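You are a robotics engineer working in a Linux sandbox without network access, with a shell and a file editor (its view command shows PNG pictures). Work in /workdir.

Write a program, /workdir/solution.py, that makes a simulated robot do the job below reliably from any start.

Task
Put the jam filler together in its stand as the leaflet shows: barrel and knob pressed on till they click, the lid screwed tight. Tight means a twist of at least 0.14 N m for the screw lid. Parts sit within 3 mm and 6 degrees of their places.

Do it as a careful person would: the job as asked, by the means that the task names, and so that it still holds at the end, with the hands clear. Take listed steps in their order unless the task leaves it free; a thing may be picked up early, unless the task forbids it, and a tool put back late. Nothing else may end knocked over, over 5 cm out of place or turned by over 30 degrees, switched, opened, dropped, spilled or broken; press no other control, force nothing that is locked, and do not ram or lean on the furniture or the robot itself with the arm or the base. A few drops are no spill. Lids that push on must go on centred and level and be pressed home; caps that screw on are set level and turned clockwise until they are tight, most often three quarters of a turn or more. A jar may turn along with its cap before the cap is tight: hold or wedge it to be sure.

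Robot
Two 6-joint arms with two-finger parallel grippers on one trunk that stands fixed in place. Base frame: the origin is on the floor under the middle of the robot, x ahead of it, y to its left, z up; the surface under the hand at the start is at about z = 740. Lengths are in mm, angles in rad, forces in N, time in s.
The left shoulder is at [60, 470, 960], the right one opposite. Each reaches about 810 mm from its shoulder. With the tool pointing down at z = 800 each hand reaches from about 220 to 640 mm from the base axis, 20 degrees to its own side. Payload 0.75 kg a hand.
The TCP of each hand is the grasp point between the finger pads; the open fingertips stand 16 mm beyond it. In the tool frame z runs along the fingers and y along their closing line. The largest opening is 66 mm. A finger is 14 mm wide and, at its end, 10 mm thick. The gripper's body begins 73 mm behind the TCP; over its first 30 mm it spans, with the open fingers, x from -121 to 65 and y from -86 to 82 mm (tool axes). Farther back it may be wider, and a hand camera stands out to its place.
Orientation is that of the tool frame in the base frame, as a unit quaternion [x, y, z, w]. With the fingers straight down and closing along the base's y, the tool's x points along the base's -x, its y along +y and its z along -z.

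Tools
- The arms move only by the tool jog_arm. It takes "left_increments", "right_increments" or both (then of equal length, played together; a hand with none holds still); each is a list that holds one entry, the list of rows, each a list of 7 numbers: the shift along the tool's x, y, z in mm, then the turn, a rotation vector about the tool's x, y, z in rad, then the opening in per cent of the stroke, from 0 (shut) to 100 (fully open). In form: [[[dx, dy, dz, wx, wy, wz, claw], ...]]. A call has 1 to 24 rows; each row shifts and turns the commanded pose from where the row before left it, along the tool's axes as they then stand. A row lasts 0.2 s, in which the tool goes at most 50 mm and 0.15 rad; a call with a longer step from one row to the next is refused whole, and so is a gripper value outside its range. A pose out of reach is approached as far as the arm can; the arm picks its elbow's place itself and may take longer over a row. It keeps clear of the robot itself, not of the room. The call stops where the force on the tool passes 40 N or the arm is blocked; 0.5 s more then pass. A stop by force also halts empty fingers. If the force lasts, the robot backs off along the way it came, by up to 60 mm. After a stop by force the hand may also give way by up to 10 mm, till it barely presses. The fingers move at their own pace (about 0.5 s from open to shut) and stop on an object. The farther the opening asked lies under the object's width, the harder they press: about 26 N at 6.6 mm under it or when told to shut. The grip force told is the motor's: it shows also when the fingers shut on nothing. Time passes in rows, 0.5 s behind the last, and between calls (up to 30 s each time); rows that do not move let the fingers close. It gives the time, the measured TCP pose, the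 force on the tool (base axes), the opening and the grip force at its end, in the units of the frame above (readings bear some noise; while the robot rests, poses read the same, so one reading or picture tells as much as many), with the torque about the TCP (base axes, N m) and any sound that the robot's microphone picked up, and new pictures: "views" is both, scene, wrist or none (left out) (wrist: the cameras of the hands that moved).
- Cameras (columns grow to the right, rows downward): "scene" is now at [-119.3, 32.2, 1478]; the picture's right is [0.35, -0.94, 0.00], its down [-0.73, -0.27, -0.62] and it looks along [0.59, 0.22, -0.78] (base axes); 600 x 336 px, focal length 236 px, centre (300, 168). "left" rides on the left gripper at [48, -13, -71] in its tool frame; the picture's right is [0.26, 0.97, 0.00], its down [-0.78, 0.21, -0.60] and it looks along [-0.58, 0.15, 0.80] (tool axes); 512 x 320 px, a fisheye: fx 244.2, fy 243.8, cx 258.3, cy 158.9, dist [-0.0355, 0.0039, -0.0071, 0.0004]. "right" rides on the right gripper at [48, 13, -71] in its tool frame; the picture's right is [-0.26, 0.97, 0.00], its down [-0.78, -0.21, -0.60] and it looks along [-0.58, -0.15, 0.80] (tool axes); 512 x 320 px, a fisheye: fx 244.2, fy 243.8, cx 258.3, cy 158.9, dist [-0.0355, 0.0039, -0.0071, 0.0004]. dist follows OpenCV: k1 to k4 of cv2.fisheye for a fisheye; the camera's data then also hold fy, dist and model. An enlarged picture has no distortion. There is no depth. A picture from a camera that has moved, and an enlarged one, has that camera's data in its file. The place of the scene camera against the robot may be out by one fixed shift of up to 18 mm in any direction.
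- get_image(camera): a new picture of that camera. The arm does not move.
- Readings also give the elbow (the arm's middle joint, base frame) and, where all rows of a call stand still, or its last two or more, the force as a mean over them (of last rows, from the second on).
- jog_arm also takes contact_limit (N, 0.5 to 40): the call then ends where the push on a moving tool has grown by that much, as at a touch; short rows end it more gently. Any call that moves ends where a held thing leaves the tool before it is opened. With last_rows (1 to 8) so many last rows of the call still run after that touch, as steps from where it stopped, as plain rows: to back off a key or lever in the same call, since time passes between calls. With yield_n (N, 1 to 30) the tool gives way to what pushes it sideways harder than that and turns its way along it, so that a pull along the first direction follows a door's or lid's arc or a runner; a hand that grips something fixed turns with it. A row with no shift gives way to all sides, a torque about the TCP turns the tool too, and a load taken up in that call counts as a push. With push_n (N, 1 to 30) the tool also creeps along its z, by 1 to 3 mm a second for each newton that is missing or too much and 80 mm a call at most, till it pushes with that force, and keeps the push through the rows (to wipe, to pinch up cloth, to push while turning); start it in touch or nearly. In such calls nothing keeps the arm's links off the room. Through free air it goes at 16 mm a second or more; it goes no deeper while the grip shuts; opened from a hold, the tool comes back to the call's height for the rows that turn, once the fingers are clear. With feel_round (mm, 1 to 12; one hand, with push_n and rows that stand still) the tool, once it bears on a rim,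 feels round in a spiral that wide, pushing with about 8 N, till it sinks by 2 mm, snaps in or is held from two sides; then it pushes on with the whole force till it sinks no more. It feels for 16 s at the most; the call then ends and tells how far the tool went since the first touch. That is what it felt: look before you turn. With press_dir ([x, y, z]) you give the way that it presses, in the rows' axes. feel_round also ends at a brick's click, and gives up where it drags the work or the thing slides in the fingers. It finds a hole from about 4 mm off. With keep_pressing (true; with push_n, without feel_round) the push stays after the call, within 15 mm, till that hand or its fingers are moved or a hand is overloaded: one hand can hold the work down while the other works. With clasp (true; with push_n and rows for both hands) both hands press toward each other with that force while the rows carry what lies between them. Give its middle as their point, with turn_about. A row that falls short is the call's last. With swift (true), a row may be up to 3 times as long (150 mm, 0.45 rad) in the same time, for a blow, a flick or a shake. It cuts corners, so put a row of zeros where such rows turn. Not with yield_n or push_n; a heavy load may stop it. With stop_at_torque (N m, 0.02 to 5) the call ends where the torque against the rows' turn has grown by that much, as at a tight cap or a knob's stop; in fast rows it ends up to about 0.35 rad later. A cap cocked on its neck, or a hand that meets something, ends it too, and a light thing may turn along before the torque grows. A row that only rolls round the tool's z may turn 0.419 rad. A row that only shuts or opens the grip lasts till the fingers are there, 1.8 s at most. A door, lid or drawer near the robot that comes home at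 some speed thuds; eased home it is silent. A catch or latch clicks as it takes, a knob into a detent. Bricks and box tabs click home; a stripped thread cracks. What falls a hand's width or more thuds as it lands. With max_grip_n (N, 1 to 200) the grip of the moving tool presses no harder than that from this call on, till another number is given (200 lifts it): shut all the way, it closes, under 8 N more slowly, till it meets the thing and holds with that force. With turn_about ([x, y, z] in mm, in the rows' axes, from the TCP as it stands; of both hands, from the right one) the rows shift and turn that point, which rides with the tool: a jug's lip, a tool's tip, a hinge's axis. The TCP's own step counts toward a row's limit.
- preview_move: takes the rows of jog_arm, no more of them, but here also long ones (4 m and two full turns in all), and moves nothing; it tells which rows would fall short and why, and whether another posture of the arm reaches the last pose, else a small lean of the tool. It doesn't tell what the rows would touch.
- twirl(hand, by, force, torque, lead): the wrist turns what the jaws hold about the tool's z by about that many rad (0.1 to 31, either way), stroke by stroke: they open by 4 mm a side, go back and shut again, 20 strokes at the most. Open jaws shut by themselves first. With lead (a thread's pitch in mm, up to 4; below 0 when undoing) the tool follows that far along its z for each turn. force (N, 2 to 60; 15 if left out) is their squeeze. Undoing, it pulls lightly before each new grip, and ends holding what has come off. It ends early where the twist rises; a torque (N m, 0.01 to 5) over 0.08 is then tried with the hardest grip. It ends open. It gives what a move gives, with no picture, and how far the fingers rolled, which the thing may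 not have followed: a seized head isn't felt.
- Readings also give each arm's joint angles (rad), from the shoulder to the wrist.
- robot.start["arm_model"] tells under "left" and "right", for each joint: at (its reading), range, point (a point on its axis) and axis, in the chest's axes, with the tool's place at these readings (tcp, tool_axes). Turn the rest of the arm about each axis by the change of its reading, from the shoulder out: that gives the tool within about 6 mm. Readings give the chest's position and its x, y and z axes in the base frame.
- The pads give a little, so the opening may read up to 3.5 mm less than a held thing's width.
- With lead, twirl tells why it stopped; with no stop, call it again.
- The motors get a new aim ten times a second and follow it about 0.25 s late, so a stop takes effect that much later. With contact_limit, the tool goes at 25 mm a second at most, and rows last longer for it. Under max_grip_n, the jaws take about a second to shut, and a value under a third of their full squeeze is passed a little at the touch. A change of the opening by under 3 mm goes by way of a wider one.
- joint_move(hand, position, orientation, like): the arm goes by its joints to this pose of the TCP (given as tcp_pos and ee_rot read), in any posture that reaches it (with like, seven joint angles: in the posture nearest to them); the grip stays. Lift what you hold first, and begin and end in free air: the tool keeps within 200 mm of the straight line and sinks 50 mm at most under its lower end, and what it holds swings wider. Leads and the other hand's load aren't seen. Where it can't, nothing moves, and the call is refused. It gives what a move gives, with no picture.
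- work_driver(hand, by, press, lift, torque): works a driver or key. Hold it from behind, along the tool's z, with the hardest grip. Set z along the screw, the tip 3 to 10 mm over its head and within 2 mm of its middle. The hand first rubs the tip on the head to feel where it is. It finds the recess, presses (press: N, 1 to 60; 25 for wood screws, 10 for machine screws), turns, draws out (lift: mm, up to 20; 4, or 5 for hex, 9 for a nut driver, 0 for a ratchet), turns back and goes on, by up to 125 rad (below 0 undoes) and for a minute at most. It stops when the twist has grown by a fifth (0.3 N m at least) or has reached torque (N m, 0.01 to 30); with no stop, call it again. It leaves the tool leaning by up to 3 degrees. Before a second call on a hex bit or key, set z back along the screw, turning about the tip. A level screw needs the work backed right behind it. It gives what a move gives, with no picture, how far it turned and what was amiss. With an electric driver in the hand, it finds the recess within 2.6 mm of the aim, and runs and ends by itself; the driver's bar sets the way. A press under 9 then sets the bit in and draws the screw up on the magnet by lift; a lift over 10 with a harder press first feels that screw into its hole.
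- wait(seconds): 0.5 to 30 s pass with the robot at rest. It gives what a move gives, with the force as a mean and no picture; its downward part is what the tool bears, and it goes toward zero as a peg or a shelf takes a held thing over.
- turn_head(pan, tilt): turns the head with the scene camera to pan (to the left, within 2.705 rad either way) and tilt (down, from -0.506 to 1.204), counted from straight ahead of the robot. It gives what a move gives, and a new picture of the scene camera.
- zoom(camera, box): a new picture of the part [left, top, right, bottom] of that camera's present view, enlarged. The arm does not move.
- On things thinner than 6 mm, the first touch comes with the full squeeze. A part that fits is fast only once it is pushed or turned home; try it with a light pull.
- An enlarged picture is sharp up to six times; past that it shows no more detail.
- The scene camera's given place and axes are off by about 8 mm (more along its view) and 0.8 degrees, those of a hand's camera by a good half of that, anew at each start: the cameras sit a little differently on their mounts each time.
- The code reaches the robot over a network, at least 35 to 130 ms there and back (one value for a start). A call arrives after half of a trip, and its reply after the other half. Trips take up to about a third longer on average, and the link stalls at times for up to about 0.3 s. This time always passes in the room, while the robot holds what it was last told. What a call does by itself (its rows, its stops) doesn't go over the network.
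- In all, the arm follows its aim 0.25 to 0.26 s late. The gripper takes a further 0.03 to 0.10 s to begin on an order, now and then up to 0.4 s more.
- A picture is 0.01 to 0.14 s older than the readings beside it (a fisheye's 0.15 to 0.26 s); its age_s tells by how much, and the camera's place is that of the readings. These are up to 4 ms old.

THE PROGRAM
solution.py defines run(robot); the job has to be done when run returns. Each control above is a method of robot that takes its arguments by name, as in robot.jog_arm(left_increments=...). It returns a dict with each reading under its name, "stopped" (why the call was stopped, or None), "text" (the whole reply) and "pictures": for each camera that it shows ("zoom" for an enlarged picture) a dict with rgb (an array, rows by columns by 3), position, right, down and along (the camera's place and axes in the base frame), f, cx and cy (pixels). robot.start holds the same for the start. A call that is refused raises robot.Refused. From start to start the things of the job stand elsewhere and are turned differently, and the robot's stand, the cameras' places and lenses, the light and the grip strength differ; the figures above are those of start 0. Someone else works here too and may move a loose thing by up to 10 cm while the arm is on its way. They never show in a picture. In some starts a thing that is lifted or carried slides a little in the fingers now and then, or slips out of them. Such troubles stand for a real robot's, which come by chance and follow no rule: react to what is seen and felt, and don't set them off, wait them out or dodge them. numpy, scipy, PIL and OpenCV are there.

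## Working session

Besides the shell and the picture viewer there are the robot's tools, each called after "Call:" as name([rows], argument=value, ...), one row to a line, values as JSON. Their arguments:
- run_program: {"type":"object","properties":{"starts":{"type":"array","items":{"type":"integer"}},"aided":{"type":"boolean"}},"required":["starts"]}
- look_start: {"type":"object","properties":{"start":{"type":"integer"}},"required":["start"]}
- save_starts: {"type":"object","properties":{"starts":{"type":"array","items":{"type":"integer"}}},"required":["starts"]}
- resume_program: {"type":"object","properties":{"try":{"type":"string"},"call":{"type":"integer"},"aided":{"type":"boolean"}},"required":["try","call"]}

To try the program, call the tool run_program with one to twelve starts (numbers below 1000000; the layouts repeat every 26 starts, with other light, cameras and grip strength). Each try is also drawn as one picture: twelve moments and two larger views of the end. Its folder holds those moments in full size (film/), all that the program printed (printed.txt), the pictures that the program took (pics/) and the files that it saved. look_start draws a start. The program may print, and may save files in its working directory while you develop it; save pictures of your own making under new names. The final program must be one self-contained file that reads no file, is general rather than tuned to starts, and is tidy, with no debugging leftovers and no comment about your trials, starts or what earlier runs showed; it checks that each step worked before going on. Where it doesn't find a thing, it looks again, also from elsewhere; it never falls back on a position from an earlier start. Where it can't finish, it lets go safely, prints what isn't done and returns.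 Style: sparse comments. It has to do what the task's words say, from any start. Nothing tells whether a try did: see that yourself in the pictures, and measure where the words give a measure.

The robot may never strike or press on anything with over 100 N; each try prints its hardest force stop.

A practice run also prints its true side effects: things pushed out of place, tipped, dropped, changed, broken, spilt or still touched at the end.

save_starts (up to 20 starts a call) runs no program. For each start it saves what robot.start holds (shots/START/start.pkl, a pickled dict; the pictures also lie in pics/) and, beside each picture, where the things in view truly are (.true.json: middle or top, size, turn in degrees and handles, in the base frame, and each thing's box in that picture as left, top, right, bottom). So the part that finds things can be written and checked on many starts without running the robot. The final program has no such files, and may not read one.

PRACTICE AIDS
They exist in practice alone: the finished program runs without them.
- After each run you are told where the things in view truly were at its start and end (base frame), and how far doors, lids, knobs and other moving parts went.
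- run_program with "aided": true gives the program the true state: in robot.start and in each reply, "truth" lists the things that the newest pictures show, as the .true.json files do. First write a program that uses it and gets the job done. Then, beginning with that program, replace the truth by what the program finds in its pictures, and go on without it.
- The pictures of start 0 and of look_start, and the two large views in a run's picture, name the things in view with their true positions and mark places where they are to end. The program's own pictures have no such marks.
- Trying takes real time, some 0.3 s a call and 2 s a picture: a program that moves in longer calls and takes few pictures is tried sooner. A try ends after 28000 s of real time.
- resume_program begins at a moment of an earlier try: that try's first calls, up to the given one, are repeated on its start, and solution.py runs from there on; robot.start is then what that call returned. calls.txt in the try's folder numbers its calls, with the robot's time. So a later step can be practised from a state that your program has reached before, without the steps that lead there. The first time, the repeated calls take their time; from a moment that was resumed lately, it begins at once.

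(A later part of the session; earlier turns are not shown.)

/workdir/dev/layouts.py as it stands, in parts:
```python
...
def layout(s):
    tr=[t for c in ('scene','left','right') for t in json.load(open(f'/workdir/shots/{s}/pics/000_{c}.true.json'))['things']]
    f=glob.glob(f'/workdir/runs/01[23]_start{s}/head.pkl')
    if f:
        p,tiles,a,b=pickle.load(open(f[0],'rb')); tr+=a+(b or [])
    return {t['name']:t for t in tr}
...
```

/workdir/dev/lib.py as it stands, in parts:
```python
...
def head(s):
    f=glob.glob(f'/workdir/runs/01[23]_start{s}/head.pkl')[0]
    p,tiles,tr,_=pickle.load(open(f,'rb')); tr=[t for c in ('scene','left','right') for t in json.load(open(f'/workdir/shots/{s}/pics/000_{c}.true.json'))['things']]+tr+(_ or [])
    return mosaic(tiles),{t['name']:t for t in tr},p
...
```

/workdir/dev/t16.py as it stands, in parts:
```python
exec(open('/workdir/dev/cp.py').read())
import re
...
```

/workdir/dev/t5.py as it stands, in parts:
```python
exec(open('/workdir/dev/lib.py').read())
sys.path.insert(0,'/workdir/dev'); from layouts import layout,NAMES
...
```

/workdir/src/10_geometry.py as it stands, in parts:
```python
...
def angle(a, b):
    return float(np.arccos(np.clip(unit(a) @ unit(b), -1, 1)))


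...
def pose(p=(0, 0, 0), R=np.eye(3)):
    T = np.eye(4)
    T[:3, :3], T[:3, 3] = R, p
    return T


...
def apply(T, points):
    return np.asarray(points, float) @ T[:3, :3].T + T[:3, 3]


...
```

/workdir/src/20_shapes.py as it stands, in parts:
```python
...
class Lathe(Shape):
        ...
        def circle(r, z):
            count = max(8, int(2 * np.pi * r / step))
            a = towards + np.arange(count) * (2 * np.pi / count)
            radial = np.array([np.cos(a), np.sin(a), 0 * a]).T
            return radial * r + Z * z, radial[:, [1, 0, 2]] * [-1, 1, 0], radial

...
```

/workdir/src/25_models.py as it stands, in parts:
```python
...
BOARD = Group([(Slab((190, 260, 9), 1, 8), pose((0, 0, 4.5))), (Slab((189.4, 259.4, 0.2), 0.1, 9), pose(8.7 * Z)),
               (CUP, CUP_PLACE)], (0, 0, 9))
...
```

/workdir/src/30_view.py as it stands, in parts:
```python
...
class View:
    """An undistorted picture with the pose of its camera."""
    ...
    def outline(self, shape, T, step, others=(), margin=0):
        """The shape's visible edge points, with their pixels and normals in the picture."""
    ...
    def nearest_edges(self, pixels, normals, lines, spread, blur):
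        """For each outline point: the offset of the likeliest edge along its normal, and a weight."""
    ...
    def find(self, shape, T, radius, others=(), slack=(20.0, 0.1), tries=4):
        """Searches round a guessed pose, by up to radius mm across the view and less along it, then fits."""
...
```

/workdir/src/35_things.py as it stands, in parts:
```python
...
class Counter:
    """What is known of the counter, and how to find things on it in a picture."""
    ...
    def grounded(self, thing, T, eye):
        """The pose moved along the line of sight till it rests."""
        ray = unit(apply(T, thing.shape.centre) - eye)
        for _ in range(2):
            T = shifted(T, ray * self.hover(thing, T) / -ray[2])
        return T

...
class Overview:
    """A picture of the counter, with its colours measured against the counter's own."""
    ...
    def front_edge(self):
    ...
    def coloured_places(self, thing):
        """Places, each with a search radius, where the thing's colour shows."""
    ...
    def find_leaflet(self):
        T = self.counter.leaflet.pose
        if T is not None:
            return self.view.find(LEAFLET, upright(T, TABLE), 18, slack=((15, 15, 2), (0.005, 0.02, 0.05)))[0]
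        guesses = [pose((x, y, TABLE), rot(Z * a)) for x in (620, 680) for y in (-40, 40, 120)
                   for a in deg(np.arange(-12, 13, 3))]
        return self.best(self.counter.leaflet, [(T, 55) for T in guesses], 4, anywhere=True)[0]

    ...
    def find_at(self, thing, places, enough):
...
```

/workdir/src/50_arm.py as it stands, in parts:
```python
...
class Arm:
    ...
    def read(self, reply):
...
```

```bash
cd /workdir; cat src/10_geometry.py src/40_kinematics.py src/50_arm.py
```

```text
"""Assembles the jam filler: nozzle, barrel, piston, lid, collar and knob, in the leaflet's order.

The head camera maps the counter. Each grasp and each fit is then steered by the hand's own
camera, which matches the known shapes against the edges in enlarged pictures.
Lengths are in mm, angles in rad; a pose is a 4x4 matrix.
"""
import itertools
from contextlib import suppress

import cv2
import numpy as np
from scipy.optimize import least_squares
from scipy.spatial.transform import Rotation

TABLE = 740.0
X, Y, Z = np.eye(3)
deg = np.radians


class Trouble(Exception):
    """A step did not work."""


# ---------------------------------------------------------------- geometry

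def unit(v):
    return v / (np.linalg.norm(v, axis=-1, keepdims=True) + 1e-12)


def norm(v):
    return float(np.linalg.norm(v))


def angle(a, b):
    return float(np.arccos(np.clip(unit(a) @ unit(b), -1, 1)))


def bearing(a):
    return np.array([np.cos(a), np.sin(a), 0.0])


def rot(v):
    return cv2.Rodrigues(np.asarray(v, float))[0]


def rotvec(R):
    return Rotation.from_matrix(R[:3, :3]).as_rotvec()


def swing(a, b):
    """The shortest turn that takes direction a to direction b."""
    axis = np.cross(a, b)
    if norm(axis) < 1e-9:
        axis = np.cross(a, X if abs(a[0]) < 0.9 else Y)
    return rot(unit(axis) * angle(a, b))


def pose(p=(0, 0, 0), R=np.eye(3)):
    T = np.eye(4)
    T[:3, :3], T[:3, 3] = R, p
    return T


def inv(T):
    return pose(-T[:3, :3].T @ T[:3, 3], T[:3, :3].T)


def apply(T, points):
    return np.asarray(points, float) @ T[:3, :3].T + T[:3, 3]


def shifted(T, d):
    return pose(T[:3, 3] + d, T[:3, :3])


def turned(T, R, about):
    return pose(about + R @ (T[:3, 3] - about), R @ T[:3, :3])


def backed(T, d):
    return shifted(T, -d * T[:3, 2])


def levelled(T):
    """The same place and z axis, with the y axis level."""
    return pose(T[:3, 3], rot(Z * np.arctan2(T[1, 2], T[0, 2])) @ rot(Y * angle(T[:3, 2], Z)))


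def upright(T, height):
    """The same place on the map and the same heading, but untilted and at that height."""
    return pose((*T[:2, 3], height), rot(Z * np.arctan2(T[1, 0], T[0, 0])))


def aimed(hand, within, T):
    """The hand pose nearest to this one that brings a round thing, posed so within it, to T."""
    R = swing(hand[:3, :3] @ within[:3, 2], T[:3, 2]) @ hand[:3, :3]
    return pose(T[:3, 3] - R @ within[:3, 3], R)


def blend(A, B, s):
    return pose(A[:3, 3] + s * (B[:3, 3] - A[:3, 3]), A[:3, :3] @ rot(s * rotvec(inv(A) @ B)))


# ---------------------------------------------------------------- kinematics

JOINT_AXES = (Z, Y, Y, Z, Y, Z)
LINKS = [pose(p) for p in ((0, 0, 0), (60, 0, 300), (0, 0, 300), (0, 0, 0), (0, 0, 0), (0, 0, 199.7))]
LOWEST = np.array([-2.9, -1.7, 0.42, -2.95, 0.25, -2.95])
HIGHEST = np.array([2.9, 1.15, 2.8, 2.95, 1.85, 2.95])


def chain(shoulder, q):
    """The frames of the six joints, then the tool's."""
    T, frames = pose(shoulder), []
    for axis, link, value in zip(JOINT_AXES, LINKS, q):
        frames.append(T @ pose(R=rot(axis * value)))
        T = frames[-1] @ link
    return frames + [T]


def jacobian(shoulder, q):
    """Shift and turn of the tool for each joint's turn."""
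    *frames, tool = chain(shoulder, q)
    axes = np.array([T[:3, :3] @ a for T, a in zip(frames, JOINT_AXES)])
    return np.c_[np.cross(axes, tool[:3, 3] - [T[:3, 3] for T in frames]), axes].T


def inverse(shoulder, T):
    """Joint angles for one or many tool poses, with the wrist bent down; out of reach the arm is straight."""
    upper, kink, fore = np.hypot(60, 300), np.arctan2(60, 300), 300
    x, y, z = np.moveaxis(T[..., :3, 3] - 199.7 * T[..., :3, 2] - shoulder, -1, 0)
    yaw, out = np.arctan2(y, x), np.hypot(x, y)
    bend = np.arccos(np.clip((out ** 2 + z ** 2 - upper ** 2 - fore ** 2) / (2 * upper * fore), -1, 1))
    lean = np.arctan2(out, z) - np.arctan2(fore * np.sin(bend), upper + fore * np.cos(bend))
    forearm = Rotation.from_euler("ZY", np.stack([yaw, lean + bend], -1).reshape(-1, 2)).inv().as_matrix()
    M = forearm.reshape(yaw.shape + (3, 3)) @ T[..., :3, :3]
    return np.stack([yaw, lean - kink, bend + kink, np.arctan2(M[..., 1, 2], M[..., 0, 2]),
                     np.arccos(np.clip(M[..., 2, 2], -1, 1)), np.arctan2(M[..., 2, 1], -M[..., 2, 0])], -1)


def margin(q):
    """How far the joints keep within their ranges."""
    return np.minimum(q - LOWEST, HIGHEST - q).min(-1)


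def tool_axes(heading, pitch):
    """Fingers down, leaning by pitch towards the heading, closing across it."""
    return rot(Z * heading) @ rot(Y * (np.pi - pitch))


# ---------------------------------------------------------------- one arm

WIDEST = 66.0
STIFFNESS = np.array([150e3, 230e3, 230e3, 100e3, 150e3, 50e3])


class Stopped(Trouble):
    """The robot ended a move by itself."""


class Arm:
    """Moves one arm by its readings, allowing for the slack of its joints and for their zero offsets."""

    def __init__(self, robot, side):
        self.robot, self.side = robot, side
        start = robot.start
        self.shoulder = np.add(start["chest position"], start["arm_model"][side]["point"][1])
        self.signs = np.array([-1, 1, 1, -1, 1, -1]) if side == "left" else np.ones(6)
        self.offsets, self.bias, self.way = np.zeros((3, 6))
        self.claw, self.heard = 100.0, ""
        self.read(start)
        self.command = self.q.copy()

    def read(self, reply):
        q = np.array(reply[f"{self.side}_joint angles"])[[0, 1, 3, 4, 5, 6]] * self.signs
        rounding = reply[f"{self.side}_tcp_pos"] - self.tool(q)[:3, 3]
        self.q = q + np.linalg.pinv(jacobian(self.shoulder, q)[:3]) @ rounding
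        self.force = np.array(reply[f"{self.side}_contact_force"])
        self.torque = np.array(reply[f"{self.side}_wrist_torque"])
        self.opening = reply[f"{self.side}_opening"]
        self.heard += str(reply.get("heard", ""))
        self.reply = reply  # DBG
        if reply.get("heard"): log("HEARD", reply["heard"])  # DBG

    def tool(self, q):
        return chain(self.shoulder, q)[-1]

    @property
    def hand(self):
        return self.tool(self.q + self.offsets)

    def joints(self, T):
        return inverse(self.shoulder, T) - self.offsets

    def is_near(self, thing):
        return norm((self.hand - thing.pose)[:2, 3]) < 130

    def lag(self, q, way):
        """Reading minus command, for joints that last turned that way."""
        out = norm((chain(self.shoulder, q)[4][:3, 3] - self.shoulder)[:2])
        rising = np.array([-2.3, 0.045 * out - 15, -2, -2.5, -1, -2])
        falling = np.array([2.7, 0.1 * out - 2, 10, 1, 5, 3])
        return (rising * (1 + way) + falling * (1 - way)) / 2000

    def check(self, reply):
        self.read(reply)
        if reply["stopped"]:
            self.command, (self.bias, self.way) = self.q - self.lag(self.q, 0), np.zeros((2, 6))
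            raise Stopped(f"the {self.side} arm was stopped ({reply['stopped']})")

    def go(self, q):
        """Goes by the joints, which also ties the command to a known pose again."""
        self.way, self.bias = np.sign(q - self.q), np.zeros(6)
        goal = q - self.lag(q, self.way)
        for command in np.linspace(self.command, goal, int(abs(goal - self.command).max() / 1.7) + 2)[1:]:
            T = self.tool(command)
            try:
                reply = self.robot.joint_move(hand=self.side, position=T[:3, 3].tolist(),
                                              orientation=Rotation.from_matrix(T[:3, :3]).as_quat().tolist(),
                                              like=np.insert(command * self.signs, 2, 0).tolist())
            except self.robot.Refused:
                log("NOTE refused", self.command, command)  # DBG
                self.jog([command])
            else:
                self.command = command
                self.check(reply)

    def jog(self, commands):
        """Runs through these joint commands."""
        rows = []
        for command in commands:
            for parts in range(1, 60):
                poses = [self.tool(q) for q in np.linspace(self.command, command, parts + 1)]
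                steps = [np.r_[T[:3, 3], rotvec(T)] for T in (inv(A) @ B for A, B in zip(poses, poses[1:]))]
                if abs(command - self.command).max() < parts and all(norm(s[:3]) < 48 and norm(s[3:]) < 0.148 for s in steps):
                    break
            rows += [[*step.tolist(), self.claw] for step in steps]
            self.command = command
        for i in range(0, len(rows), 24):
            self.check(self.robot.jog_arm(**{f"{self.side}_increments": [rows[i:i + 24]]}))

    def grip(self, opening):
        self.claw = float(min(100, opening / WIDEST * 100))
        self.jog([self.command])

    def follow(self, path):
        """Passes through these joint readings."""
        at, commands = self.q, []
        for q in path:
            self.way = np.where(abs(q - at) > 0.001, np.sign(q - at), 0.6 * self.way)
            commands.append(q - self.lag(q, self.way) - self.bias)
            at = q
        self.before, self.wanted = self.q, at
        self.jog(commands)

    def learn(self):
        """Takes note of how far the joints fell short of a move in free air."""
        moved = abs(self.q - self.before) > 0.001
        self.bias += np.where(moved, 0.7, 0.5) * (abs(self.way) == 1) * (self.q - self.wanted)
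        self.bias = self.bias.clip(-0.03, 0.03)

    def line(self, goal, stride=20):
        start = self.hand
        step = inv(start) @ goal
        count = int(max(norm(step[:3, 3]) / stride, norm(rotvec(step)) / 0.1)) + 1
        path = np.array([self.joints(blend(start, goal, (i + 1) / count)) for i in range(count)])
        if abs(np.diff(np.vstack([self.q, path]), axis=0)).max() > 0.6 or margin(path).min() < -0.12:
            raise Trouble(f"the {self.side} arm cannot follow a straight way")
        self.follow(path)
        self.learn()

    def settle(self, goal, point=(0, 0, 0), closely=0.6):
        """Brings this point of the hand to where the goal has it; the last bit by the wrist, which has least slack."""
        for within in closely * (np.arange(12) / 3).clip(1):
            hand = self.hand
            miss, turn = apply(goal, point) - apply(hand, point), rotvec(goal @ inv(hand))
            log("  settle", miss, np.degrees(turn), level=2)  # DBG
            if abs(miss[2]) > 0.8 + 2 * within or norm(miss[:2]) > 2.5 + within or norm(turn) > deg(0.9 + 0.6 * within):
                path = [self.joints(goal)]
            elif norm(miss[:2]) > within:
                J = jacobian(self.shoulder, self.q + self.offsets)
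                J[:3] += np.cross(J[3:].T, hand[:3, :3] @ point).T
                weights = np.array([1, 1, 0.3, 30, 30, 30])
                A = np.vstack([J * weights[:, None], np.diag([400, 400, 400, 20, 20, 20])])
                move = np.linalg.lstsq(A, np.r_[np.r_[miss, turn] * weights, np.zeros(6)], rcond=None)[0]
                path = [self.q + move]
            else:
                break
            self.follow(path)
            self.learn()
        if norm(apply(goal, point) - apply(self.hand, point)) > 6:
            raise Trouble(f"the {self.side} hand does not get to its place")

    def lower(self, goal, beyond, way=-Z):
        """Goes along the way towards the goal in short steps till it touches. Gives how far short it ends."""
        def short():
            return (goal[:3, 3] - self.hand[:3, 3]) @ way

        aim = short()
        while aim > -beyond:
            before = short()
            aim -= 2 if aim < 12 else 3.5
            self.follow([self.joints(shifted(goal, -way * aim))])
            log(f"  lower {aim:.1f} {short():.1f}", (self.hand - goal)[:2, 3], self.force, self.reply.get("heard", ""), level=2)  # DBG
            if self.force[2] > (4.5 if before - short() < 0.8 else 7.5):
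                break
            self.learn()
        log(f"  lowered to {short():.1f}", (self.hand - goal)[:2, 3], self.force)  # DBG
        return short()

    def press(self, goal, force):
        """Bears down with about that force, the hand staying over the goal."""
        hand = self.hand
        q = self.joints(pose((*goal[:2, 3], hand[2, 3]), goal[:3, :3]))
        give = -jacobian(self.shoulder, q + self.offsets)[2] * force / STIFFNESS
        self.way = np.sign(q + give - self.q)
        self.jog([q + give - self.lag(q, self.way) - self.bias])
        log(f"  press {force} {(self.hand - goal)[2, 3]:.1f}", (self.hand - goal)[:2, 3], self.force, f"{self.q[5]:.2f} {self.torque[2]:.2f}", self.reply.get("heard", ""))  # DBG


class Hand(Arm):
    """An arm with its camera, and the part that it holds."""

    def __init__(self, robot, side):
        super().__init__(robot, side)
        self.fisheye = {k: v for k, v in robot.start["pictures"][side].items() if k != "rgb"}
        self.lens = inv(self.hand) @ camera_pose(self.fisheye)
        self.mount, self.gauged = pose(), 0.0
        self.part, self.held, self.grasp, self.mishaps = None, None, None, 0
        self.sightings = []

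    def pixels(self, points, hand):
        """Where the points show in the fisheye picture with the hand at that pose."""
        x, y, z = np.moveaxis(apply(inv(hand @ self.mount @ self.lens), points), -1, 0)
        c, out = self.fisheye, np.hypot(x, y) + 1e-9
        a = np.arctan2(out, z).clip(0, 1.4)
        a *= np.polyval([*c["dist"][::-1], 1], a * a) / out
        return np.stack([c["cx"] + c["f"] * a * x, c["cy"] + c["fy"] * a * y], -1)

    def look(self, points):
        """An enlarged picture that takes in these points as far as it can."""
        pixels = self.pixels(np.vstack(points), self.hand).clip(0, (512, 320))
        half = int(np.clip(np.ptp(pixels, axis=0).max() / 2 + 4, 50, 160))
        corner = np.clip((pixels.min(0) + pixels.max(0)) / 2 - half, 0, np.array([512, 320]) - 2 * half).astype(int)
        self.read(self.robot.wait(seconds=0.5))
        picture = self.robot.zoom(camera=self.side, box=[*corner.tolist(), *(corner + 2 * half).tolist()])["pictures"]["zoom"]
        return View(picture, self.hand @ self.mount @ inv(self.tool(self.q)) @ camera_pose(picture))

    def screens(self, hand=None, with_part=True):
        """What the hand brings into its own pictures."""
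        hand = self.hand if hand is None else hand
        carried = [(self.part.shape, hand @ self.held)] if self.part and with_part else []
        return [(fingers(self.opening), hand)] + carried

    def gauge(self):
        """Finds the fingertips in the picture, and so how the camera sits on the hand."""
        self.grip(30)
        shape = fingertips(self.opening)
        view = self.look([cloud(apply(self.hand, (3, 0, 3)), 30)])
        view = View(dict(view.picture, rgb=np.maximum(view.rgb, 0.55 * np.percentile(view.rgb, 75))), view.camera)
        T, quality = view.find(shape, self.hand, 9, slack=(8, 0.002))
        log("gauge", self.side, f"{quality:.2f}", (inv(self.mount) @ inv(self.hand) @ T)[:3, 3]); shot(view, [(shape, T)], f"gauge {quality:.2f}")  # DBG
        if quality > max(self.gauged, 0.5):
            self.mount, self.gauged = inv(T) @ self.hand @ self.mount, quality
        self.grip(WIDEST)

    @property
    def width(self):
        return self.part.grips[self.grasp[0]][1]

    @property
    def has_lost(self):
        return self.part is not None and not -6 < self.opening - self.width < 4

    def feel_load(self):
        if self.has_lost:
            raise Trouble(f"the {self.part.name} is not properly between the fingers")

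    def balls(self, hands, opening):
        """Gripper and forearm as balls, for one or many poses of the hand."""
        local = hand_balls(opening)
        points = np.einsum("...ij,bj->...bi", hands[..., :3, :3], local[:, :3]) + hands[..., None, :3, 3]
        yaw, lean, bend = np.moveaxis(inverse(self.shoulder, hands)[..., :3], -1, 0)
        slope = lean + bend
        forearm = np.stack([np.cos(yaw) * np.sin(slope), np.sin(yaw) * np.sin(slope), np.cos(slope)], -1)
        points = np.concatenate([points, points[..., -1:, :] - forearm[..., None, :] * np.arange(50, 301, 50)[:, None]], -2)
        radii = np.broadcast_to(np.r_[local[:, 3], [42] * 6][:, None], points.shape[:-1] + (1,))
        return np.concatenate([points, radii], -1)
```

```bash
cd /workdir; cat src/60_planner.py src/30_view.py; cat dev/dbg.py dev/drop.py
```

```text
# ---------------------------------------------------------------- planning

PINCH = np.array([2.0, 0.0, 10.0])
STANDOFF = 55.0
LEANS = deg(np.arange(-180, 180, 10))
GRASPS = np.array([[pose(R=tool_axes(spin, lean)) @ pose(-PINCH) for spin in deg(np.arange(0, 360, 10))]
                   for lean in LEANS])


def spread(width):
    """How far the fingers open to take something this wide."""
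    return min(WIDEST, width + 24)


def moved(hands, shifts):
    hands = hands.copy()
    hands[..., :3, 3] += shifts
    return hands


class Planner:
    """Chooses grasps, places to put a part down on the way, and routes."""

    def __init__(self, counter, arms):
        self.counter, self.arms = counter, arms
        self.failed = []

    def room(self, arm, hands, opening, part=None):
        """The least gap round hand and forearm, leaving out that part. The fingers may come near the ground."""
        balls = arm.balls(hands, opening)
        floor = balls[..., 2] - balls[..., 3] - self.counter.ground(balls[..., :3], 6)
        floor[..., :10] = 8 + 5 * floor[..., :10]
        return np.minimum(floor.min(-1), self.counter.clearance(balls, [part]))

    def options(self, arm, part, T, fitting=False, skew=0.0):
        """For each grip and lean: the cost of the best way round the part to hold it at T, and that hand pose.
        With skew the fingers come at it askew, and turn it as they shut.
        """
        T = levelled(T)
        hands = np.array([pose(apply(T, Z * height), rot(Z * skew) @ T[:3, :3]) @ GRASPS for height, _ in part.grips])
        allowed = (hands[..., 2, 2] < -0.3) & (abs(hands[..., 2, 1]) < 0.55)
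        if fitting:
            allowed[1:] = False
            allowed[:, (LEANS < part.leans[0]) | (LEANS > part.leans[1])] = False
        costs = np.full(allowed.shape, np.inf)
        for i, (_, width) in enumerate(part.grips):
            if not len(at := hands[i][allowed[i]]):
                continue
            stations = np.array([at, moved(at, -STANDOFF * at[:, :3, 2]), moved(at, Z * (part.entry + 30 if fitting else 40))])
            q = inverse(arm.shoulder, stations) - arm.offsets
            free = margin(q).min(0)
            good = (free > -0.05) & (np.ptp(q, axis=0).max(-1) < 0.8)
            if not good.any():
                continue
            at, q, stations = at[good], q[0, good], stations[:, good]
            room = self.room(arm, stations[:2], spread(width), part).min(0)
            body = arm.balls(at, spread(width))[:, 10:]
            room = np.minimum(room, 8 + (part.shape.gap(apply(inv(T), body[..., :3])) - body[..., 3]).min(-1))
            cost = (4 * (1 - room / 25).clip(0) ** 2 + 2 * (1 - free[good] / 0.4).clip(0) ** 2 + 0.3 * q[:, 3] ** 2
                    + 0.05 * q[:, 5] ** 2 + 20 * at[:, 2, 1] ** 2 + 2 * (1 + at[:, 2, 2]) + 2 * at[:, 2, 0].clip(0) + 0.3 * i)
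            cost += sum(2.5 * (np.einsum("nij,ij->n", at[:, :3, :3], R) > 2.85) for R in self.failed)
            strain = np.maximum(3 - room, 100 * (0.04 - free[good]))
            cost += (strain > 0) * (10 + 2 * strain)
            costs[(i, *np.array(np.nonzero(allowed[i]))[:, good])] = np.where(room > -4, cost, np.inf)
        if fitting:
            costs += 6 * (LEANS - part.leans.mean())[:, None] ** 2
        best = costs.argmin(2)[..., None]
        return np.take_along_axis(costs, best, 2)[..., 0], np.take_along_axis(hands, best[..., None, None], 2)[:, :, 0]

    def spots(self, part, R, count):
        """Free, even places within both arms' reach where the part could rest turned so."""
        counter = self.counter
        grid = np.array([(x, y, TABLE) for x in range(290, 600, 12) for y in range(-180, 240, 12)])
        body = (part.rims[::4] - part.shape.centre) @ R.T
        body[:, 2] -= body[:, 2].min()
        points = grid[:, None] + body
        grid[:, 2] = counter.ground(points, 10).max(1)
        even = (counter.ground(points, -10).min(1) == grid[:, 2]) & (counter.inland(points).min(1) > 20)
        grid = grid[even]
        room = counter.clearance(np.insert(grid[:, None] + body, 3, 0, -1), [part])
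        far = np.max([np.linalg.norm((grid - arm.shoulder)[:, :2], axis=1) for arm in self.arms], 0)
        score = np.where(room > 10, room.clip(0, 55) - 0.3 * far.clip(570) + 0.3 * counter.inland(grid).clip(0, 110), -np.inf)
        for _ in range(count):
            if np.isfinite(score).any():
                spot = grid[score.argmax()]
                score[np.linalg.norm(grid - spot, axis=1) < 45] = -np.inf
                T = pose(spot - R @ part.shape.centre, R)
                yield shifted(T, -Z * counter.hover(part, T)), 0.02 * max(0, 45 - room[(grid == spot).all(1)][0])

    def rests(self, part):
        """Poses in which the part could rest on the counter, each with a cost."""
        upright = [] if part is self.counter.nozzle else list(self.spots(part, np.eye(3), 10))
        return upright + [(T, cost + (2 if part.shape.height > 30 else 8) + 0.5 * np.cos(a) ** 2) for a in deg(np.arange(0, 360, 20))
                          for T, cost in self.spots(part, rot(bearing(a) * part.lying), 3)]

    def plan(self, part, aside=False):
        """The first move of the cheapest way into the stand: arm, grasp, hand poses at both ends, and the part's
        pose if the move ends on the counter. With aside, it does so in any case.
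        """
        def table(T, fitting=False, skew=0.0):
            found = [self.options(arm, part, T, fitting, skew) for arm in self.arms]
            return np.array([f[0] for f in found]), np.array([f[1] for f in found])

        def total(end):
            return start[0] + end[1][0] + end[2]

        seat = table(self.counter.seat(part), True)
        ends = [(None, seat, 0.0)]
        start = table(part.pose) if part.pose is not None else (np.full_like(seat[0], np.inf), seat[1])
        if part.pose is not None and part.skew and abs(part.pose[2, 2]) < 0.5:
            for skew in part.skew * np.array([-1, -0.5, 0.5, 1]):
                costs, hands = table(part.pose, skew=skew)
                better = (costs := costs + 4 + 6 * abs(skew)) < start[0]
                start[0][better], start[1][better] = costs[better], hands[better]
        for i, arm in enumerate(self.arms):
            if arm.part is part:
                start[0][(i, *arm.grasp)] = 0
        if aside or total(ends[0]).min() > 5:
            rests = [(T, table(T), cost + 3) for T, cost in self.rests(part)]
            costs = np.array([seat[0]] + [r[1][0] for r in rests]).reshape(len(rests) + 1, -1)
            links = np.array([(row + costs).min(1) for row in costs])
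            onward = np.r_[0, np.full(len(rests), np.inf)]
            for _ in range(3):
                onward[1:] = (links[1:] + onward).min(1) + [r[2] for r in rests]
            ends = ends[aside:] + [(T, found, min(cost, 50) if aside else cost) for (T, found, _), cost in zip(rests, onward[1:])]
            if min((total(end).min() for end in ends), default=np.inf) > 15:
                tipped = [(self.counter.rocked(part, T, tilt), cost + 1) for T, _, cost in ends for tilt in part.tipping
                          if T is not None and T[2, 2] < 0.9 and np.isfinite(cost)]
                ends += [(T, table(T), cost) for T, cost in tipped]
        end = min(ends, key=lambda end: total(end).min(), default=None)
        if end is None or np.isinf(total(end).min()):
            raise Trouble(f"no hand can bring the {part.name} to the stand")
        best = np.unravel_index(total(end).argmin(), start[0].shape)
        log(f"plan {part.name}: {self.arms[best[0]].side} grip {best[1]} lean {np.degrees(LEANS[best[2]]):.0f} cost {start[0][best]:.1f}+{end[1][0][best]:.1f}+{end[2]:.1f}", None if end[0] is None else (end[0][:3, 3], end[0][:3, 2]))  # DBG
        return self.arms[best[0]], best[1:], start[1][best], end[1][1][best], end[0]

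    def approach(self, part):
        """The arm and the hand pose that best get at the part in its seat."""
        found = [(arm, *self.options(arm, part, self.counter.seat(part), True)) for arm in self.arms]
        arm, costs, hands = min(found, key=lambda f: f[1].min() - 2 * f[0].is_near(self.counter.stand))
        if not np.isfinite(costs.min()):
            raise Trouble("no hand reaches the stand")
        return arm, hands[0, costs[0].argmin()]

    def stroke(self, top):
        """An arm, the point of its hand to set on this spot, and hand poses for a long clockwise turn about it."""
        turns = np.arange(27, -28, -1) / 10
        for pitch in deg([0, 4, 8, 13, 20, 28]):
            point = np.array([min(5.5, 25 * pitch), 0, 16])
            for arm in sorted(self.arms, key=lambda arm: not arm.is_near(self.counter.stand)):
                heading = np.arctan2(*(top - arm.shoulder)[1::-1])
                hands = np.array([pose(top, tool_axes(heading + turn, pitch)) @ pose(-point) for turn in turns])
                good = (margin(arm.joints(moved(hands, Z * 9))) > 0.03) & (self.counter.clearance(arm.balls(hands, 36)[:, 10:]) > 10)
                span = np.minimum(np.cumprod(good[27::-1]).sum(), np.cumprod(good[27:]).sum()) - 1
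                if span >= (12 if pitch < 0.3 else 6):
                    log(f"stroke {arm.side} pitch {np.degrees(pitch):.0f} span {span}")  # DBG
                    return arm, point, hands[27 - span:28 + span]
        raise Trouble("no hand can turn the lid")

    def gaps(self, arm, hands):
        """The least gap round the hand and its load at each of these poses."""
        room = self.room(arm, hands, arm.opening, arm.part)
        if arm.part:
            points = np.array([apply(hand @ arm.held, arm.part.rims[::3]) for hand in hands])
            floor = (points[..., 2] - self.counter.ground(points)).min(1)
            room = np.min([room, floor, self.counter.clearance(np.insert(points, 3, 2, -1), [arm.part])], 0)
        return room

    def route(self, arm, goal):
        """Joint readings to pass on the way to the goal, lifted as far as is needed to keep clear."""
        def above(T, height):
            return np.clip(arm.joints(shifted(T, Z * height)), LOWEST + 0.01, HIGHEST - 0.01)

        best = (-np.inf, None)
        lifts = (0, 40, 90, 150, 220)
        for first, last in sorted(((a, b) for a in lifts for b in lifts), key=sum):
            route = [above(arm.hand, first)] * (first > 0) + [above(goal, last)] * (last > 0) + [arm.joints(goal)]
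            path = np.vstack([np.linspace(a, b, int(abs(b - a).max() / 0.04) + 2) for a, b in zip([arm.q] + route, route)])
            hands = np.array([arm.tool(q + arm.offsets) for q in path])
            room = self.gaps(arm, hands)
            leeway = [room[i] - 3 + 0.25 * np.linalg.norm(hands[:, :3, 3] - hands[i, :3, 3], axis=1) for i in (0, -1)]
            spare = (room - np.minimum(np.minimum(*leeway), 35)).min()
            if spare >= 0:
                return route
            best = max(best, (spare, route), key=lambda b: b[0])
        log("  tight route", best[0])  # DBG
        if best[0] < -25:
            raise Trouble(f"the {arm.side} arm finds no clear way")
        return best[1]
# ---------------------------------------------------------------- pictures

class View:
    """An undistorted picture with the pose of its camera."""

    def __init__(self, picture, camera=None):
        self.picture, self.rgb = picture, picture["rgb"].astype(np.float32)
        self.f, self.middle = picture["f"], np.array([picture["cx"], picture["cy"]]) - 0.5
        self.camera = camera_pose(picture) if camera is None else camera
        self.eye = self.camera[:3, 3]
        self.size = np.array(self.rgb.shape[1::-1])
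        self.log = np.log(self.rgb + 25)
        self.cache = {}

    def project(self, points):
        local = (points - self.eye) @ self.camera[:3, :3]
        return self.middle + self.f * local[..., :2] / np.maximum(local[..., 2:], 1)

    def ray(self, pixel):
        return unit(self.camera[:3, :3] @ np.append((pixel - self.middle) / self.f, 1))

    def scale(self, point):
        return self.f / max((point - self.eye) @ self.camera[:3, 2], 20)

    def sample(self, image, pixels):
        pixels = pixels.astype(np.float32)
        return cv2.remap(image, pixels[..., 0], pixels[..., 1], cv2.INTER_LINEAR)

    def slopes(self, blur):
        """Colour gradient as a tensor (xx, xy, yy), and the curvature of the green channel likewise."""
        if blur not in self.cache:
            smooth = cv2.GaussianBlur(self.log, (0, 0), blur)
            gx, gy = (cv2.Sobel(smooth, cv2.CV_32F, i, 1 - i, scale=blur / 8) for i in (1, 0))
            green = smooth[..., 1]
            self.cache[blur] = (
                cv2.merge([(gx * gx).mean(2), (gx * gy).mean(2), (gy * gy).mean(2)]),
                cv2.merge([cv2.Sobel(green, cv2.CV_32F, 2 - i, i, scale=blur ** 2 / 4) for i in range(3)]))
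        return self.cache[blur]

    def field(self, shrink):
        """Edge directions as doubled angles on a picture shrunk by that factor."""
        if ("field", shrink) not in self.cache:
            xx, xy, yy = cv2.split(self.slopes(1.0 if shrink < 4 else 1.5)[0])
            field = cv2.merge([xx - yy, 2 * xy]) / (xx + yy + FAINT ** 2)[..., None]
            field = cv2.GaussianBlur(field, (0, 0), 0.55 * shrink)
            field = cv2.resize(field, None, fx=1 / shrink, fy=1 / shrink, interpolation=cv2.INTER_LINEAR)
            self.cache["field", shrink] = cv2.split(field)
        return self.cache["field", shrink]

    def outline(self, shape, T, step, others=(), margin=0):
        """The shape's visible edge points, with their pixels and normals in the picture."""
        eye = apply(inv(T), self.eye)
        points, tangents, lines = shape.edges(eye, step)
        keep = ~shape.hides(points, eye)
        points, tangents, lines = apply(T, points[keep]), tangents[keep] @ T[:3, :3].T, lines[keep]
        pixels = self.project(points)
        keep = ((pixels > 2 - margin) & (pixels < self.size - 3 + margin)).all(1)
        for other, at in others:
            keep &= ~other.hides(apply(inv(at), points), apply(inv(at), self.eye))
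        normals = unit(self.project(points + 0.2 * tangents) - pixels)[:, ::-1] * [1, -1]
        return points[keep], pixels[keep], normals[keep], lines[keep]

    def sweep(self, shape, T, radius, shrink, others=()):
        """How well the outline matches at each shift of up to radius pixels; and the shifts."""
        step = max(2.0 * shrink / self.scale(apply(T, shape.centre)), shape.reach / 14)
        _, pixels, normals, _ = self.outline(shape, T, step, others, radius)
        r = int(radius / shrink)
        score = np.zeros((2 * r + 1, 2 * r + 1), np.float32)
        if len(pixels) > 8:
            cells = np.round((pixels + 0.5) / shrink - 0.5).astype(int)
            low, size = cells.min(0) - r, np.ptp(cells, axis=0) + 2 * r + 1
            shift = np.float32([[1, 0, -low[0]], [0, 1, -low[1]]])
            nx, ny = normals.T
            for image, weights in zip(self.field(shrink), (nx * nx - ny * ny, 2 * nx * ny)):
                patch = cv2.warpAffine(image, shift, tuple(map(int, size)), flags=cv2.INTER_NEAREST)
                kernel = np.zeros(size[::-1] - 2 * r, np.float32)
                np.add.at(kernel, tuple((cells - low - r).T[::-1]), weights / len(cells))
                score += cv2.matchTemplate(patch, kernel, cv2.TM_CCORR)
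        return score, np.arange(-r, r + 1) * shrink

    def nearest_edges(self, pixels, normals, lines, spread, blur):
        """For each outline point: the offset of the likeliest edge along its normal, and a weight."""
        span = int(2.5 * spread) + 2
        offsets = np.arange(-span, span + 1.0)
        probes = pixels[:, None] + offsets[None, :, None] * normals[:, None]
        nx, ny = normals.T
        across = np.c_[nx * nx, 2 * nx * ny, ny * ny][:, None]
        tensor, curvature = (self.sample(image, probes) for image in self.slopes(blur))
        power = (tensor * across).sum(2)
        strength = np.sqrt(np.maximum(power - 4 * (tensor[..., 0] + tensor[..., 2] - power), 0))
        strength[lines] = np.maximum((curvature * across).sum(2)[lines], 0)
        left, here, right = strength[:, :-2], strength[:, 1:-1], strength[:, 2:]
        peak = (here > left) & (here >= right)
        where = offsets[1:-1] + np.where(peak, 0.5 * (right - left) / (2 * here - left - right + 1e-9 + ~peak), 0)
        weight = peak * here ** 2 / (here ** 2 + FAINT ** 2) * np.exp(-0.5 * (where / spread) ** 2)
        best = (weight * here ** 0.3).argmax(1)
        rows = np.arange(len(best))
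        return where[rows, best], weight[rows, best]

    def fit(self, shape, T, others=(), spread=1.5, slack=(20.0, 0.1), prior=None):
        """Draws the outline onto the edges. Gives the pose and the share of the outline that was met.

        spread is the first search width (mm); slack is how far place and turn may be off the prior.
        """
        prior = T if prior is None else prior
        scale = self.scale(apply(T, shape.centre))
        blur = 1.0 if scale < 4.5 else 1.5
        final = 0.9 * blur
        stiffness = 1 / np.concatenate([np.broadcast_to(s, 3) for s in slack]) ** 2
        quality = 0.0
        for width in np.r_[np.geomspace(max(spread * scale, final), final, 8), final, final]:
            points, pixels, normals, lines = self.outline(shape, T, max(1.3, shape.reach / 35), others)
            if len(points) < 12:
                return T, 0.0
            offset, weight = self.nearest_edges(pixels, normals, lines, width, blur)
            by_direction = np.linalg.solve(normals.T @ normals + 1e-3 * np.eye(2), normals.T * weight @ normals)
            quality = min(weight.mean(), np.linalg.eigvals(by_direction).real.min() + 0.25)
            centre = apply(T, shape.centre)
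            pull = np.stack([((self.project(points + 0.1 * e) - pixels) * normals).sum(1) / 0.1 for e in np.eye(3)], 1)
            J = np.c_[pull, np.cross(points - centre, pull)]
            W = weight / (1.5 * width) ** 2
            off = np.r_[apply(prior, shape.centre) - centre, rotvec(prior @ inv(T))]
            move = np.linalg.solve(J.T @ (J * W[:, None]) + np.diag(stiffness), J.T @ (W * offset) + stiffness * off)
            T = shifted(turned(T, rot(move[3:]), centre), move[:3])
        return T, quality

    def find(self, shape, T, radius, others=(), slack=(20.0, 0.1), tries=4):
        """Searches round a guessed pose, by up to radius mm across the view and less along it, then fits."""
        guess, best = T, (T, 0.0)
        for _ in range(3):
            centre = apply(T, shape.centre)
            scale, sight = self.scale(centre), centre - self.eye
            peaks = []
            for depth in (0, -radius / 2.5, radius / 2.5):
                at = shifted(T, unit(sight) * depth)
                score, shifts = self.sweep(shape, at, radius * scale, max(2, round(0.7 * scale)), others)
                for value, shift in summits(score, shifts, tries):
                    ray, forward = self.ray(self.project(centre) + shift), self.camera[:3, 2]
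                    length = (norm(sight) + depth) * (unit(sight) @ forward) / (ray @ forward)
                    peaks.append((value - 0.03 * (depth != 0), shifted(T, self.eye + ray * length - centre)))
            peaks.sort(key=lambda peak: -peak[0])
            best = better(best, *(self.fit(shape, at, others, slack=slack, prior=guess) for _, at in peaks[:tries]))
            shift = apply(best[0], shape.centre) - centre
            if norm(shift) < 3:
                break
            T, radius = shifted(T, shift), min(radius, 12)
        return best

    def search(self, shape, T, radius, turn, others=()):
        """Like find, for a large thing whose turn in the picture is uncertain as well."""
        centre = apply(T, shape.centre)
        scale, sight = self.scale(centre), centre - self.eye
        peaks = []
        for roll in np.arange(-turn, turn + 0.01, deg(3)):
            for stretch in (0.95, 1.0, 1.05):
                at = shifted(turned(T, rot(Z * roll), centre), (stretch - 1) * sight)
                score, shifts = self.sweep(shape, at, radius * scale, max(2, round(3 * scale)), others)
                for value, shift in summits(score, shifts, 2):
                    ray = self.ray(self.project(centre) + shift)
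                    peaks.append((value, turned(at, swing(sight, ray), self.eye)))
        fits = []
        for _, at in sorted(peaks, key=lambda peak: -peak[0])[:5]:
            for spread in (6, 2):
                at, quality = self.fit(shape, at, others, spread, (20, 0.08))
            fits.append((at, quality))
        return better(*fits)


def better(*found):
    """Of poses with their qualities, the best."""
    return max(found, key=lambda f: f[1], default=(None, 0.0))


def camera_pose(picture):
    R = np.array([picture["right"], picture["down"], picture["along"]]).T
    return pose(picture["position"], Rotation.from_matrix(R).as_matrix())


def cloud(centre, radius):
    """Points on a ball."""
    return centre + radius * unit(np.indices((3, 3, 3)).reshape(3, -1).T - 1.0)


def summits(score, shifts, count):
    rows, columns = np.nonzero(score >= cv2.dilate(score, np.ones((5, 5), np.uint8)))
    order = np.argsort(-score[rows, columns])[:count]
    return [(score[rows[i], columns[i]], shifts[[columns[i], rows[i]]]) for i in order]


FAINT = 0.012


import pickle, os, time, sys, traceback, glob
from PIL import Image
np.set_printoptions(precision=1, suppress=True, linewidth=200)
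LOG=open('log.txt','a'); SHOTS=[0]; CALLS=[0]; KEEP=True
def log(*a,level=1):
    print('#'*(level-1),*a,file=LOG,flush=True)
def shot(v,items,text,others=(),extra=None):
    SHOTS[0]+=1; n=SHOTS[0]
    im=v.rgb.astype(np.uint8).copy()
    for s,T in items:
        P,px,nn,l=v.outline(s,T,max(1.3,s.reach/35),others)
        if len(P)==0: continue
        o,w=v.nearest_edges(px,nn,l,1.4,1.0)
        for p,ww in zip(px,w): cv2.circle(im,tuple(np.round(p*16).astype(int)),16,(0,255,0) if ww>0.3 else (255,0,255),-1,cv2.LINE_AA,4)
    if im.shape[1]==512: im=np.ascontiguousarray(im)
    cv2.putText(im,f'{n} {text}',(3,22),0,0.8,(255,255,0),2,cv2.LINE_AA)
    Image.fromarray(im).save(f's{n:03d}.jpg',quality=88)
    if KEEP: pickle.dump((v.picture,v.camera,extra,text),open(f's{n:03d}.pkl','wb'))
    log(f'   [s{n}]',level=2)
class Counting:
    def __init__(s,robot): s._r=robot
    def __getattr__(s,k):
        f=getattr(s._r,k)
        if k in('start','Refused'): return f
        def g(**a):
            CALLS[0]+=1
            return f(**a)
        return g
def dump(o):
    d={}
    for k,v in vars(o).items():
        if k in('robot','reply','shape','rims','planner','arms','counter','scene','parts','sightings','first_pictures') or isinstance(v,Thing): continue
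        d[k]=[t.name for t in v] if k=='built' else v
    if isinstance(o,Hand): d['part']=o.part.name if o.part else None
    return d
def checkpoint(job,name,**extra):
    c=job.counter
    state=dict(job=dump(job),arms=[dump(a) for a in job.arms],counter=dump(c),things={t.name:(t.pose,t.glimpse,getattr(t,'clicked',None)) for t in [c.leaflet,c.board,c.stand]+c.parts},extra=extra,calls=CALLS[0],start={k:v for k,v in job.robot.start.items()} if 'arm_model' in job.robot.start else START[0])
    pickle.dump(state,open(f'cp{CALLS[0]:03d}_{name}.pkl','wb')); log('checkpoint',name,CALLS[0])
START=[None]
def restore(robot,f):
    from types import SimpleNamespace
    st=pickle.load(open(glob.glob('/workdir/runs/'+f)[0],'rb')); START[0]=st['start']; CALLS[0]=st['calls']
    job=Job(SimpleNamespace(start=st['start'])); c=job.counter; job.robot=robot
    vars(job).update(st['job']); vars(c).update(st['counter']); c.built=[getattr(c,n) for n in c.built]
    for n,(T,g,k) in st['things'].items(): t=getattr(c,n); t.pose,t.glimpse,t.clicked=T,g,k
    for a,d in zip(job.arms,st['arms']):
        vars(a).update(d); a.robot=robot; a.part=getattr(c,a.part) if a.part else None; a.read(robot.start)
    return job,st['extra']
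_go=Hand.go; _rng=np.random.default_rng(int(time.time()*1000)%100000+os.getpid()); _dropped=set()
def go(self,q):
    p=self.part
    if p and p.name not in _dropped and abs(q-self.q).max()>0.15 and _rng.random()<0.55:
        _dropped.add(p.name); s=_rng.uniform(0.1,0.8); a=self.command+s*(q-self.command); b=self.command+min(1,s+0.25)*(q-self.command)
        self.jog([a]); log('NOTE drop',p.name,apply(self.hand@self.held,p.shape.centre))
        self.claw=100.0
        try: self.jog([b])
        finally: self.claw=0.0
        self.jog([b])
    _go(self,q)
Hand.go=go
```

```bash
cd /workdir; export OMP_NUM_THREADS=1; cat /tmp/t5a.txt | tail -2; cat > /tmp/t6.py <<'E'
exec(open('/workdir/dev/lib.py').read())
sys.path.insert(0,'/workdir/dev'); from layouts import layout,NAMES
def log(*a,**k): pass
for s in (6,18):
    v=View(head(s)[0]); t=layout(s); c=Counter(); o=Overview(v,c)
    c.edge=o.front_edge(); c.leaflet.pose=o.find_leaflet(); print('leaf',c.leaflet.pose[:3,3])
    for th in (c.board,c.stand,c.knob,c.collar,c.piston,c.lid,c.nozzle,c.barrel):
        t0=time.time(); T,q=o.find(th); th.pose=c.grounded(th,T,v.eye); tr=t[NAMES[th.name]]
        cen=apply(th.pose,th.shape.centre if th.name!='stand' else (0,12,0))
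        print(s,th.name,round(q,2),(cen-tr['centre']).round(1),round(np.degrees(angle(T[:3,2],Z))),round(tr['tilt']),round(time.time()-t0,1))
E
python3 /tmp/t6.py; grep -h "survey knob\|sight knob" runs/03[46]_start{122,148}*/log.txt runs/035_start122/log.txt 2>/dev/null | head
```

```text
10 e243 lf0.00  14s
11 e261 lf0.00  13s
leaf [663.54  98.3  745.89]
6 board 0.63 [ 14.4  10.1 -28. ] 2 0 25.8
6 stand 0.82 [  7.9  -3.1 -42. ] 1 0 1.9
6 knob 0.89 [5.  3.9 0.6] 0 0 0.1
6 collar 0.82 [13.6  7.5  0.2] 1 0 1.1
6 piston 0.86 [16.7  4.6  0.9] 1 0 0.2
6 lid 0.86 [19.  17.  -0.3] 13 14 2.7
6 nozzle 0.67 [6.4 7.8 0. ] 1 0 0.9
6 barrel 0.79 [17.7 11.7  0.4] 1 0 1.3
leaf [644.87  72.21 748.02]
18 board 0.79 [ -8.5  -1.9 -28. ] 0 0 2.8
18 stand 0.83 [  0.   -4.4 -42. ] 0 0 2.2
18 knob 0.92 [-13.   -2.9  -0.8] 15 61 0.9
18 collar 0.84 [-6.3 -3.   0.1] 0 0 0.9
18 piston 0.86 [-7.7 -1.1  0.6] 0 0 0.2
18 lid 0.74 [-11.3   0.2   0.2] 1 0 2.6
18 nozzle 0.73 [-8.3 -0.2  0. ] 0 0 0.9
18 barrel 0.69 [-11.1  -2.    0.3] 1 0 0.6
 survey knob 0.88 (array([320.5, 139.6, 756.2]), 59)
 survey knob 0.88 (array([323.7, 137.6, 756.2]), 59)
 survey knob 0.84 (array([323.7, 137.6, 756.2]), 58)
 survey knob 0.85 (array([318.7, 139. , 754.4]), 16)
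 survey knob 0.88 (array([323.7, 137.6, 756.2]), 59)
 sight knob 0.88 [-0.4  2.6 -6.5] tilt 57.8 hover -6.5
 sight knob 0.71 [-0.6  0.7  0.6] tilt 58.5 hover -5.9
 survey knob 0.92 (array([317.2,  11.1, 751.6]), 0)
 sight knob 0.91 [ 0.3  1.4 -0.7] tilt 1.1 hover -0.9
 sight knob 0.83 [-0.   0.1  1.1] tilt 1.0 hover 0.3
```

```bash
cd /workdir; export OMP_NUM_THREADS=1; cat > /tmp/t6.py <<'E'
exec(open('/workdir/dev/lib.py').read())
sys.path.insert(0,'/workdir/dev'); from layouts import layout,NAMES
def log(*a,**k): pass
v=View(head(6)[0]); t=layout(6); c=Counter(); o=Overview(v,c)
c.edge=o.front_edge(); c.leaflet.pose=o.find_leaflet()
pl=o.coloured_places(c.board); print(pl, t[NAMES['board']])
t0=time.time(); T,q=o.find_at(c.board,pl,0.85); print(q,time.time()-t0,T[:3,3])
im=v.rgb.astype(np.uint8).copy()
P,px,nn,l=v.outline(BOARD,T,3,()); of,w=v.nearest_edges(px,nn,l,1.4,1.0)
for p,ww in zip(px,w): cv2.circle(im,tuple(np.round(p).astype(int)),1,(0,255,0) if ww>0.3 else (255,0,255),-1)
cv2.imwrite('/tmp/a.png',im[...,::-1]); print(im.shape)
E
python3 /tmp/t6.py
```

```text
[(array([449.2 , 214.49, 753.  ]), 45)] {'name': 'drying board', 'centre': [440.0, 200.0, 777.0], 'size': [260.0, 190.0, 75.0], 'yaw': -90.0, 'tilt': 0, 'foot_top_z': [740.0, 815.0], 'box': [357, 28, 470, 108]}
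0.44006924101325134 2.5486044883728027 [430.67 203.33 761.92]
(672, 1800, 3)
```

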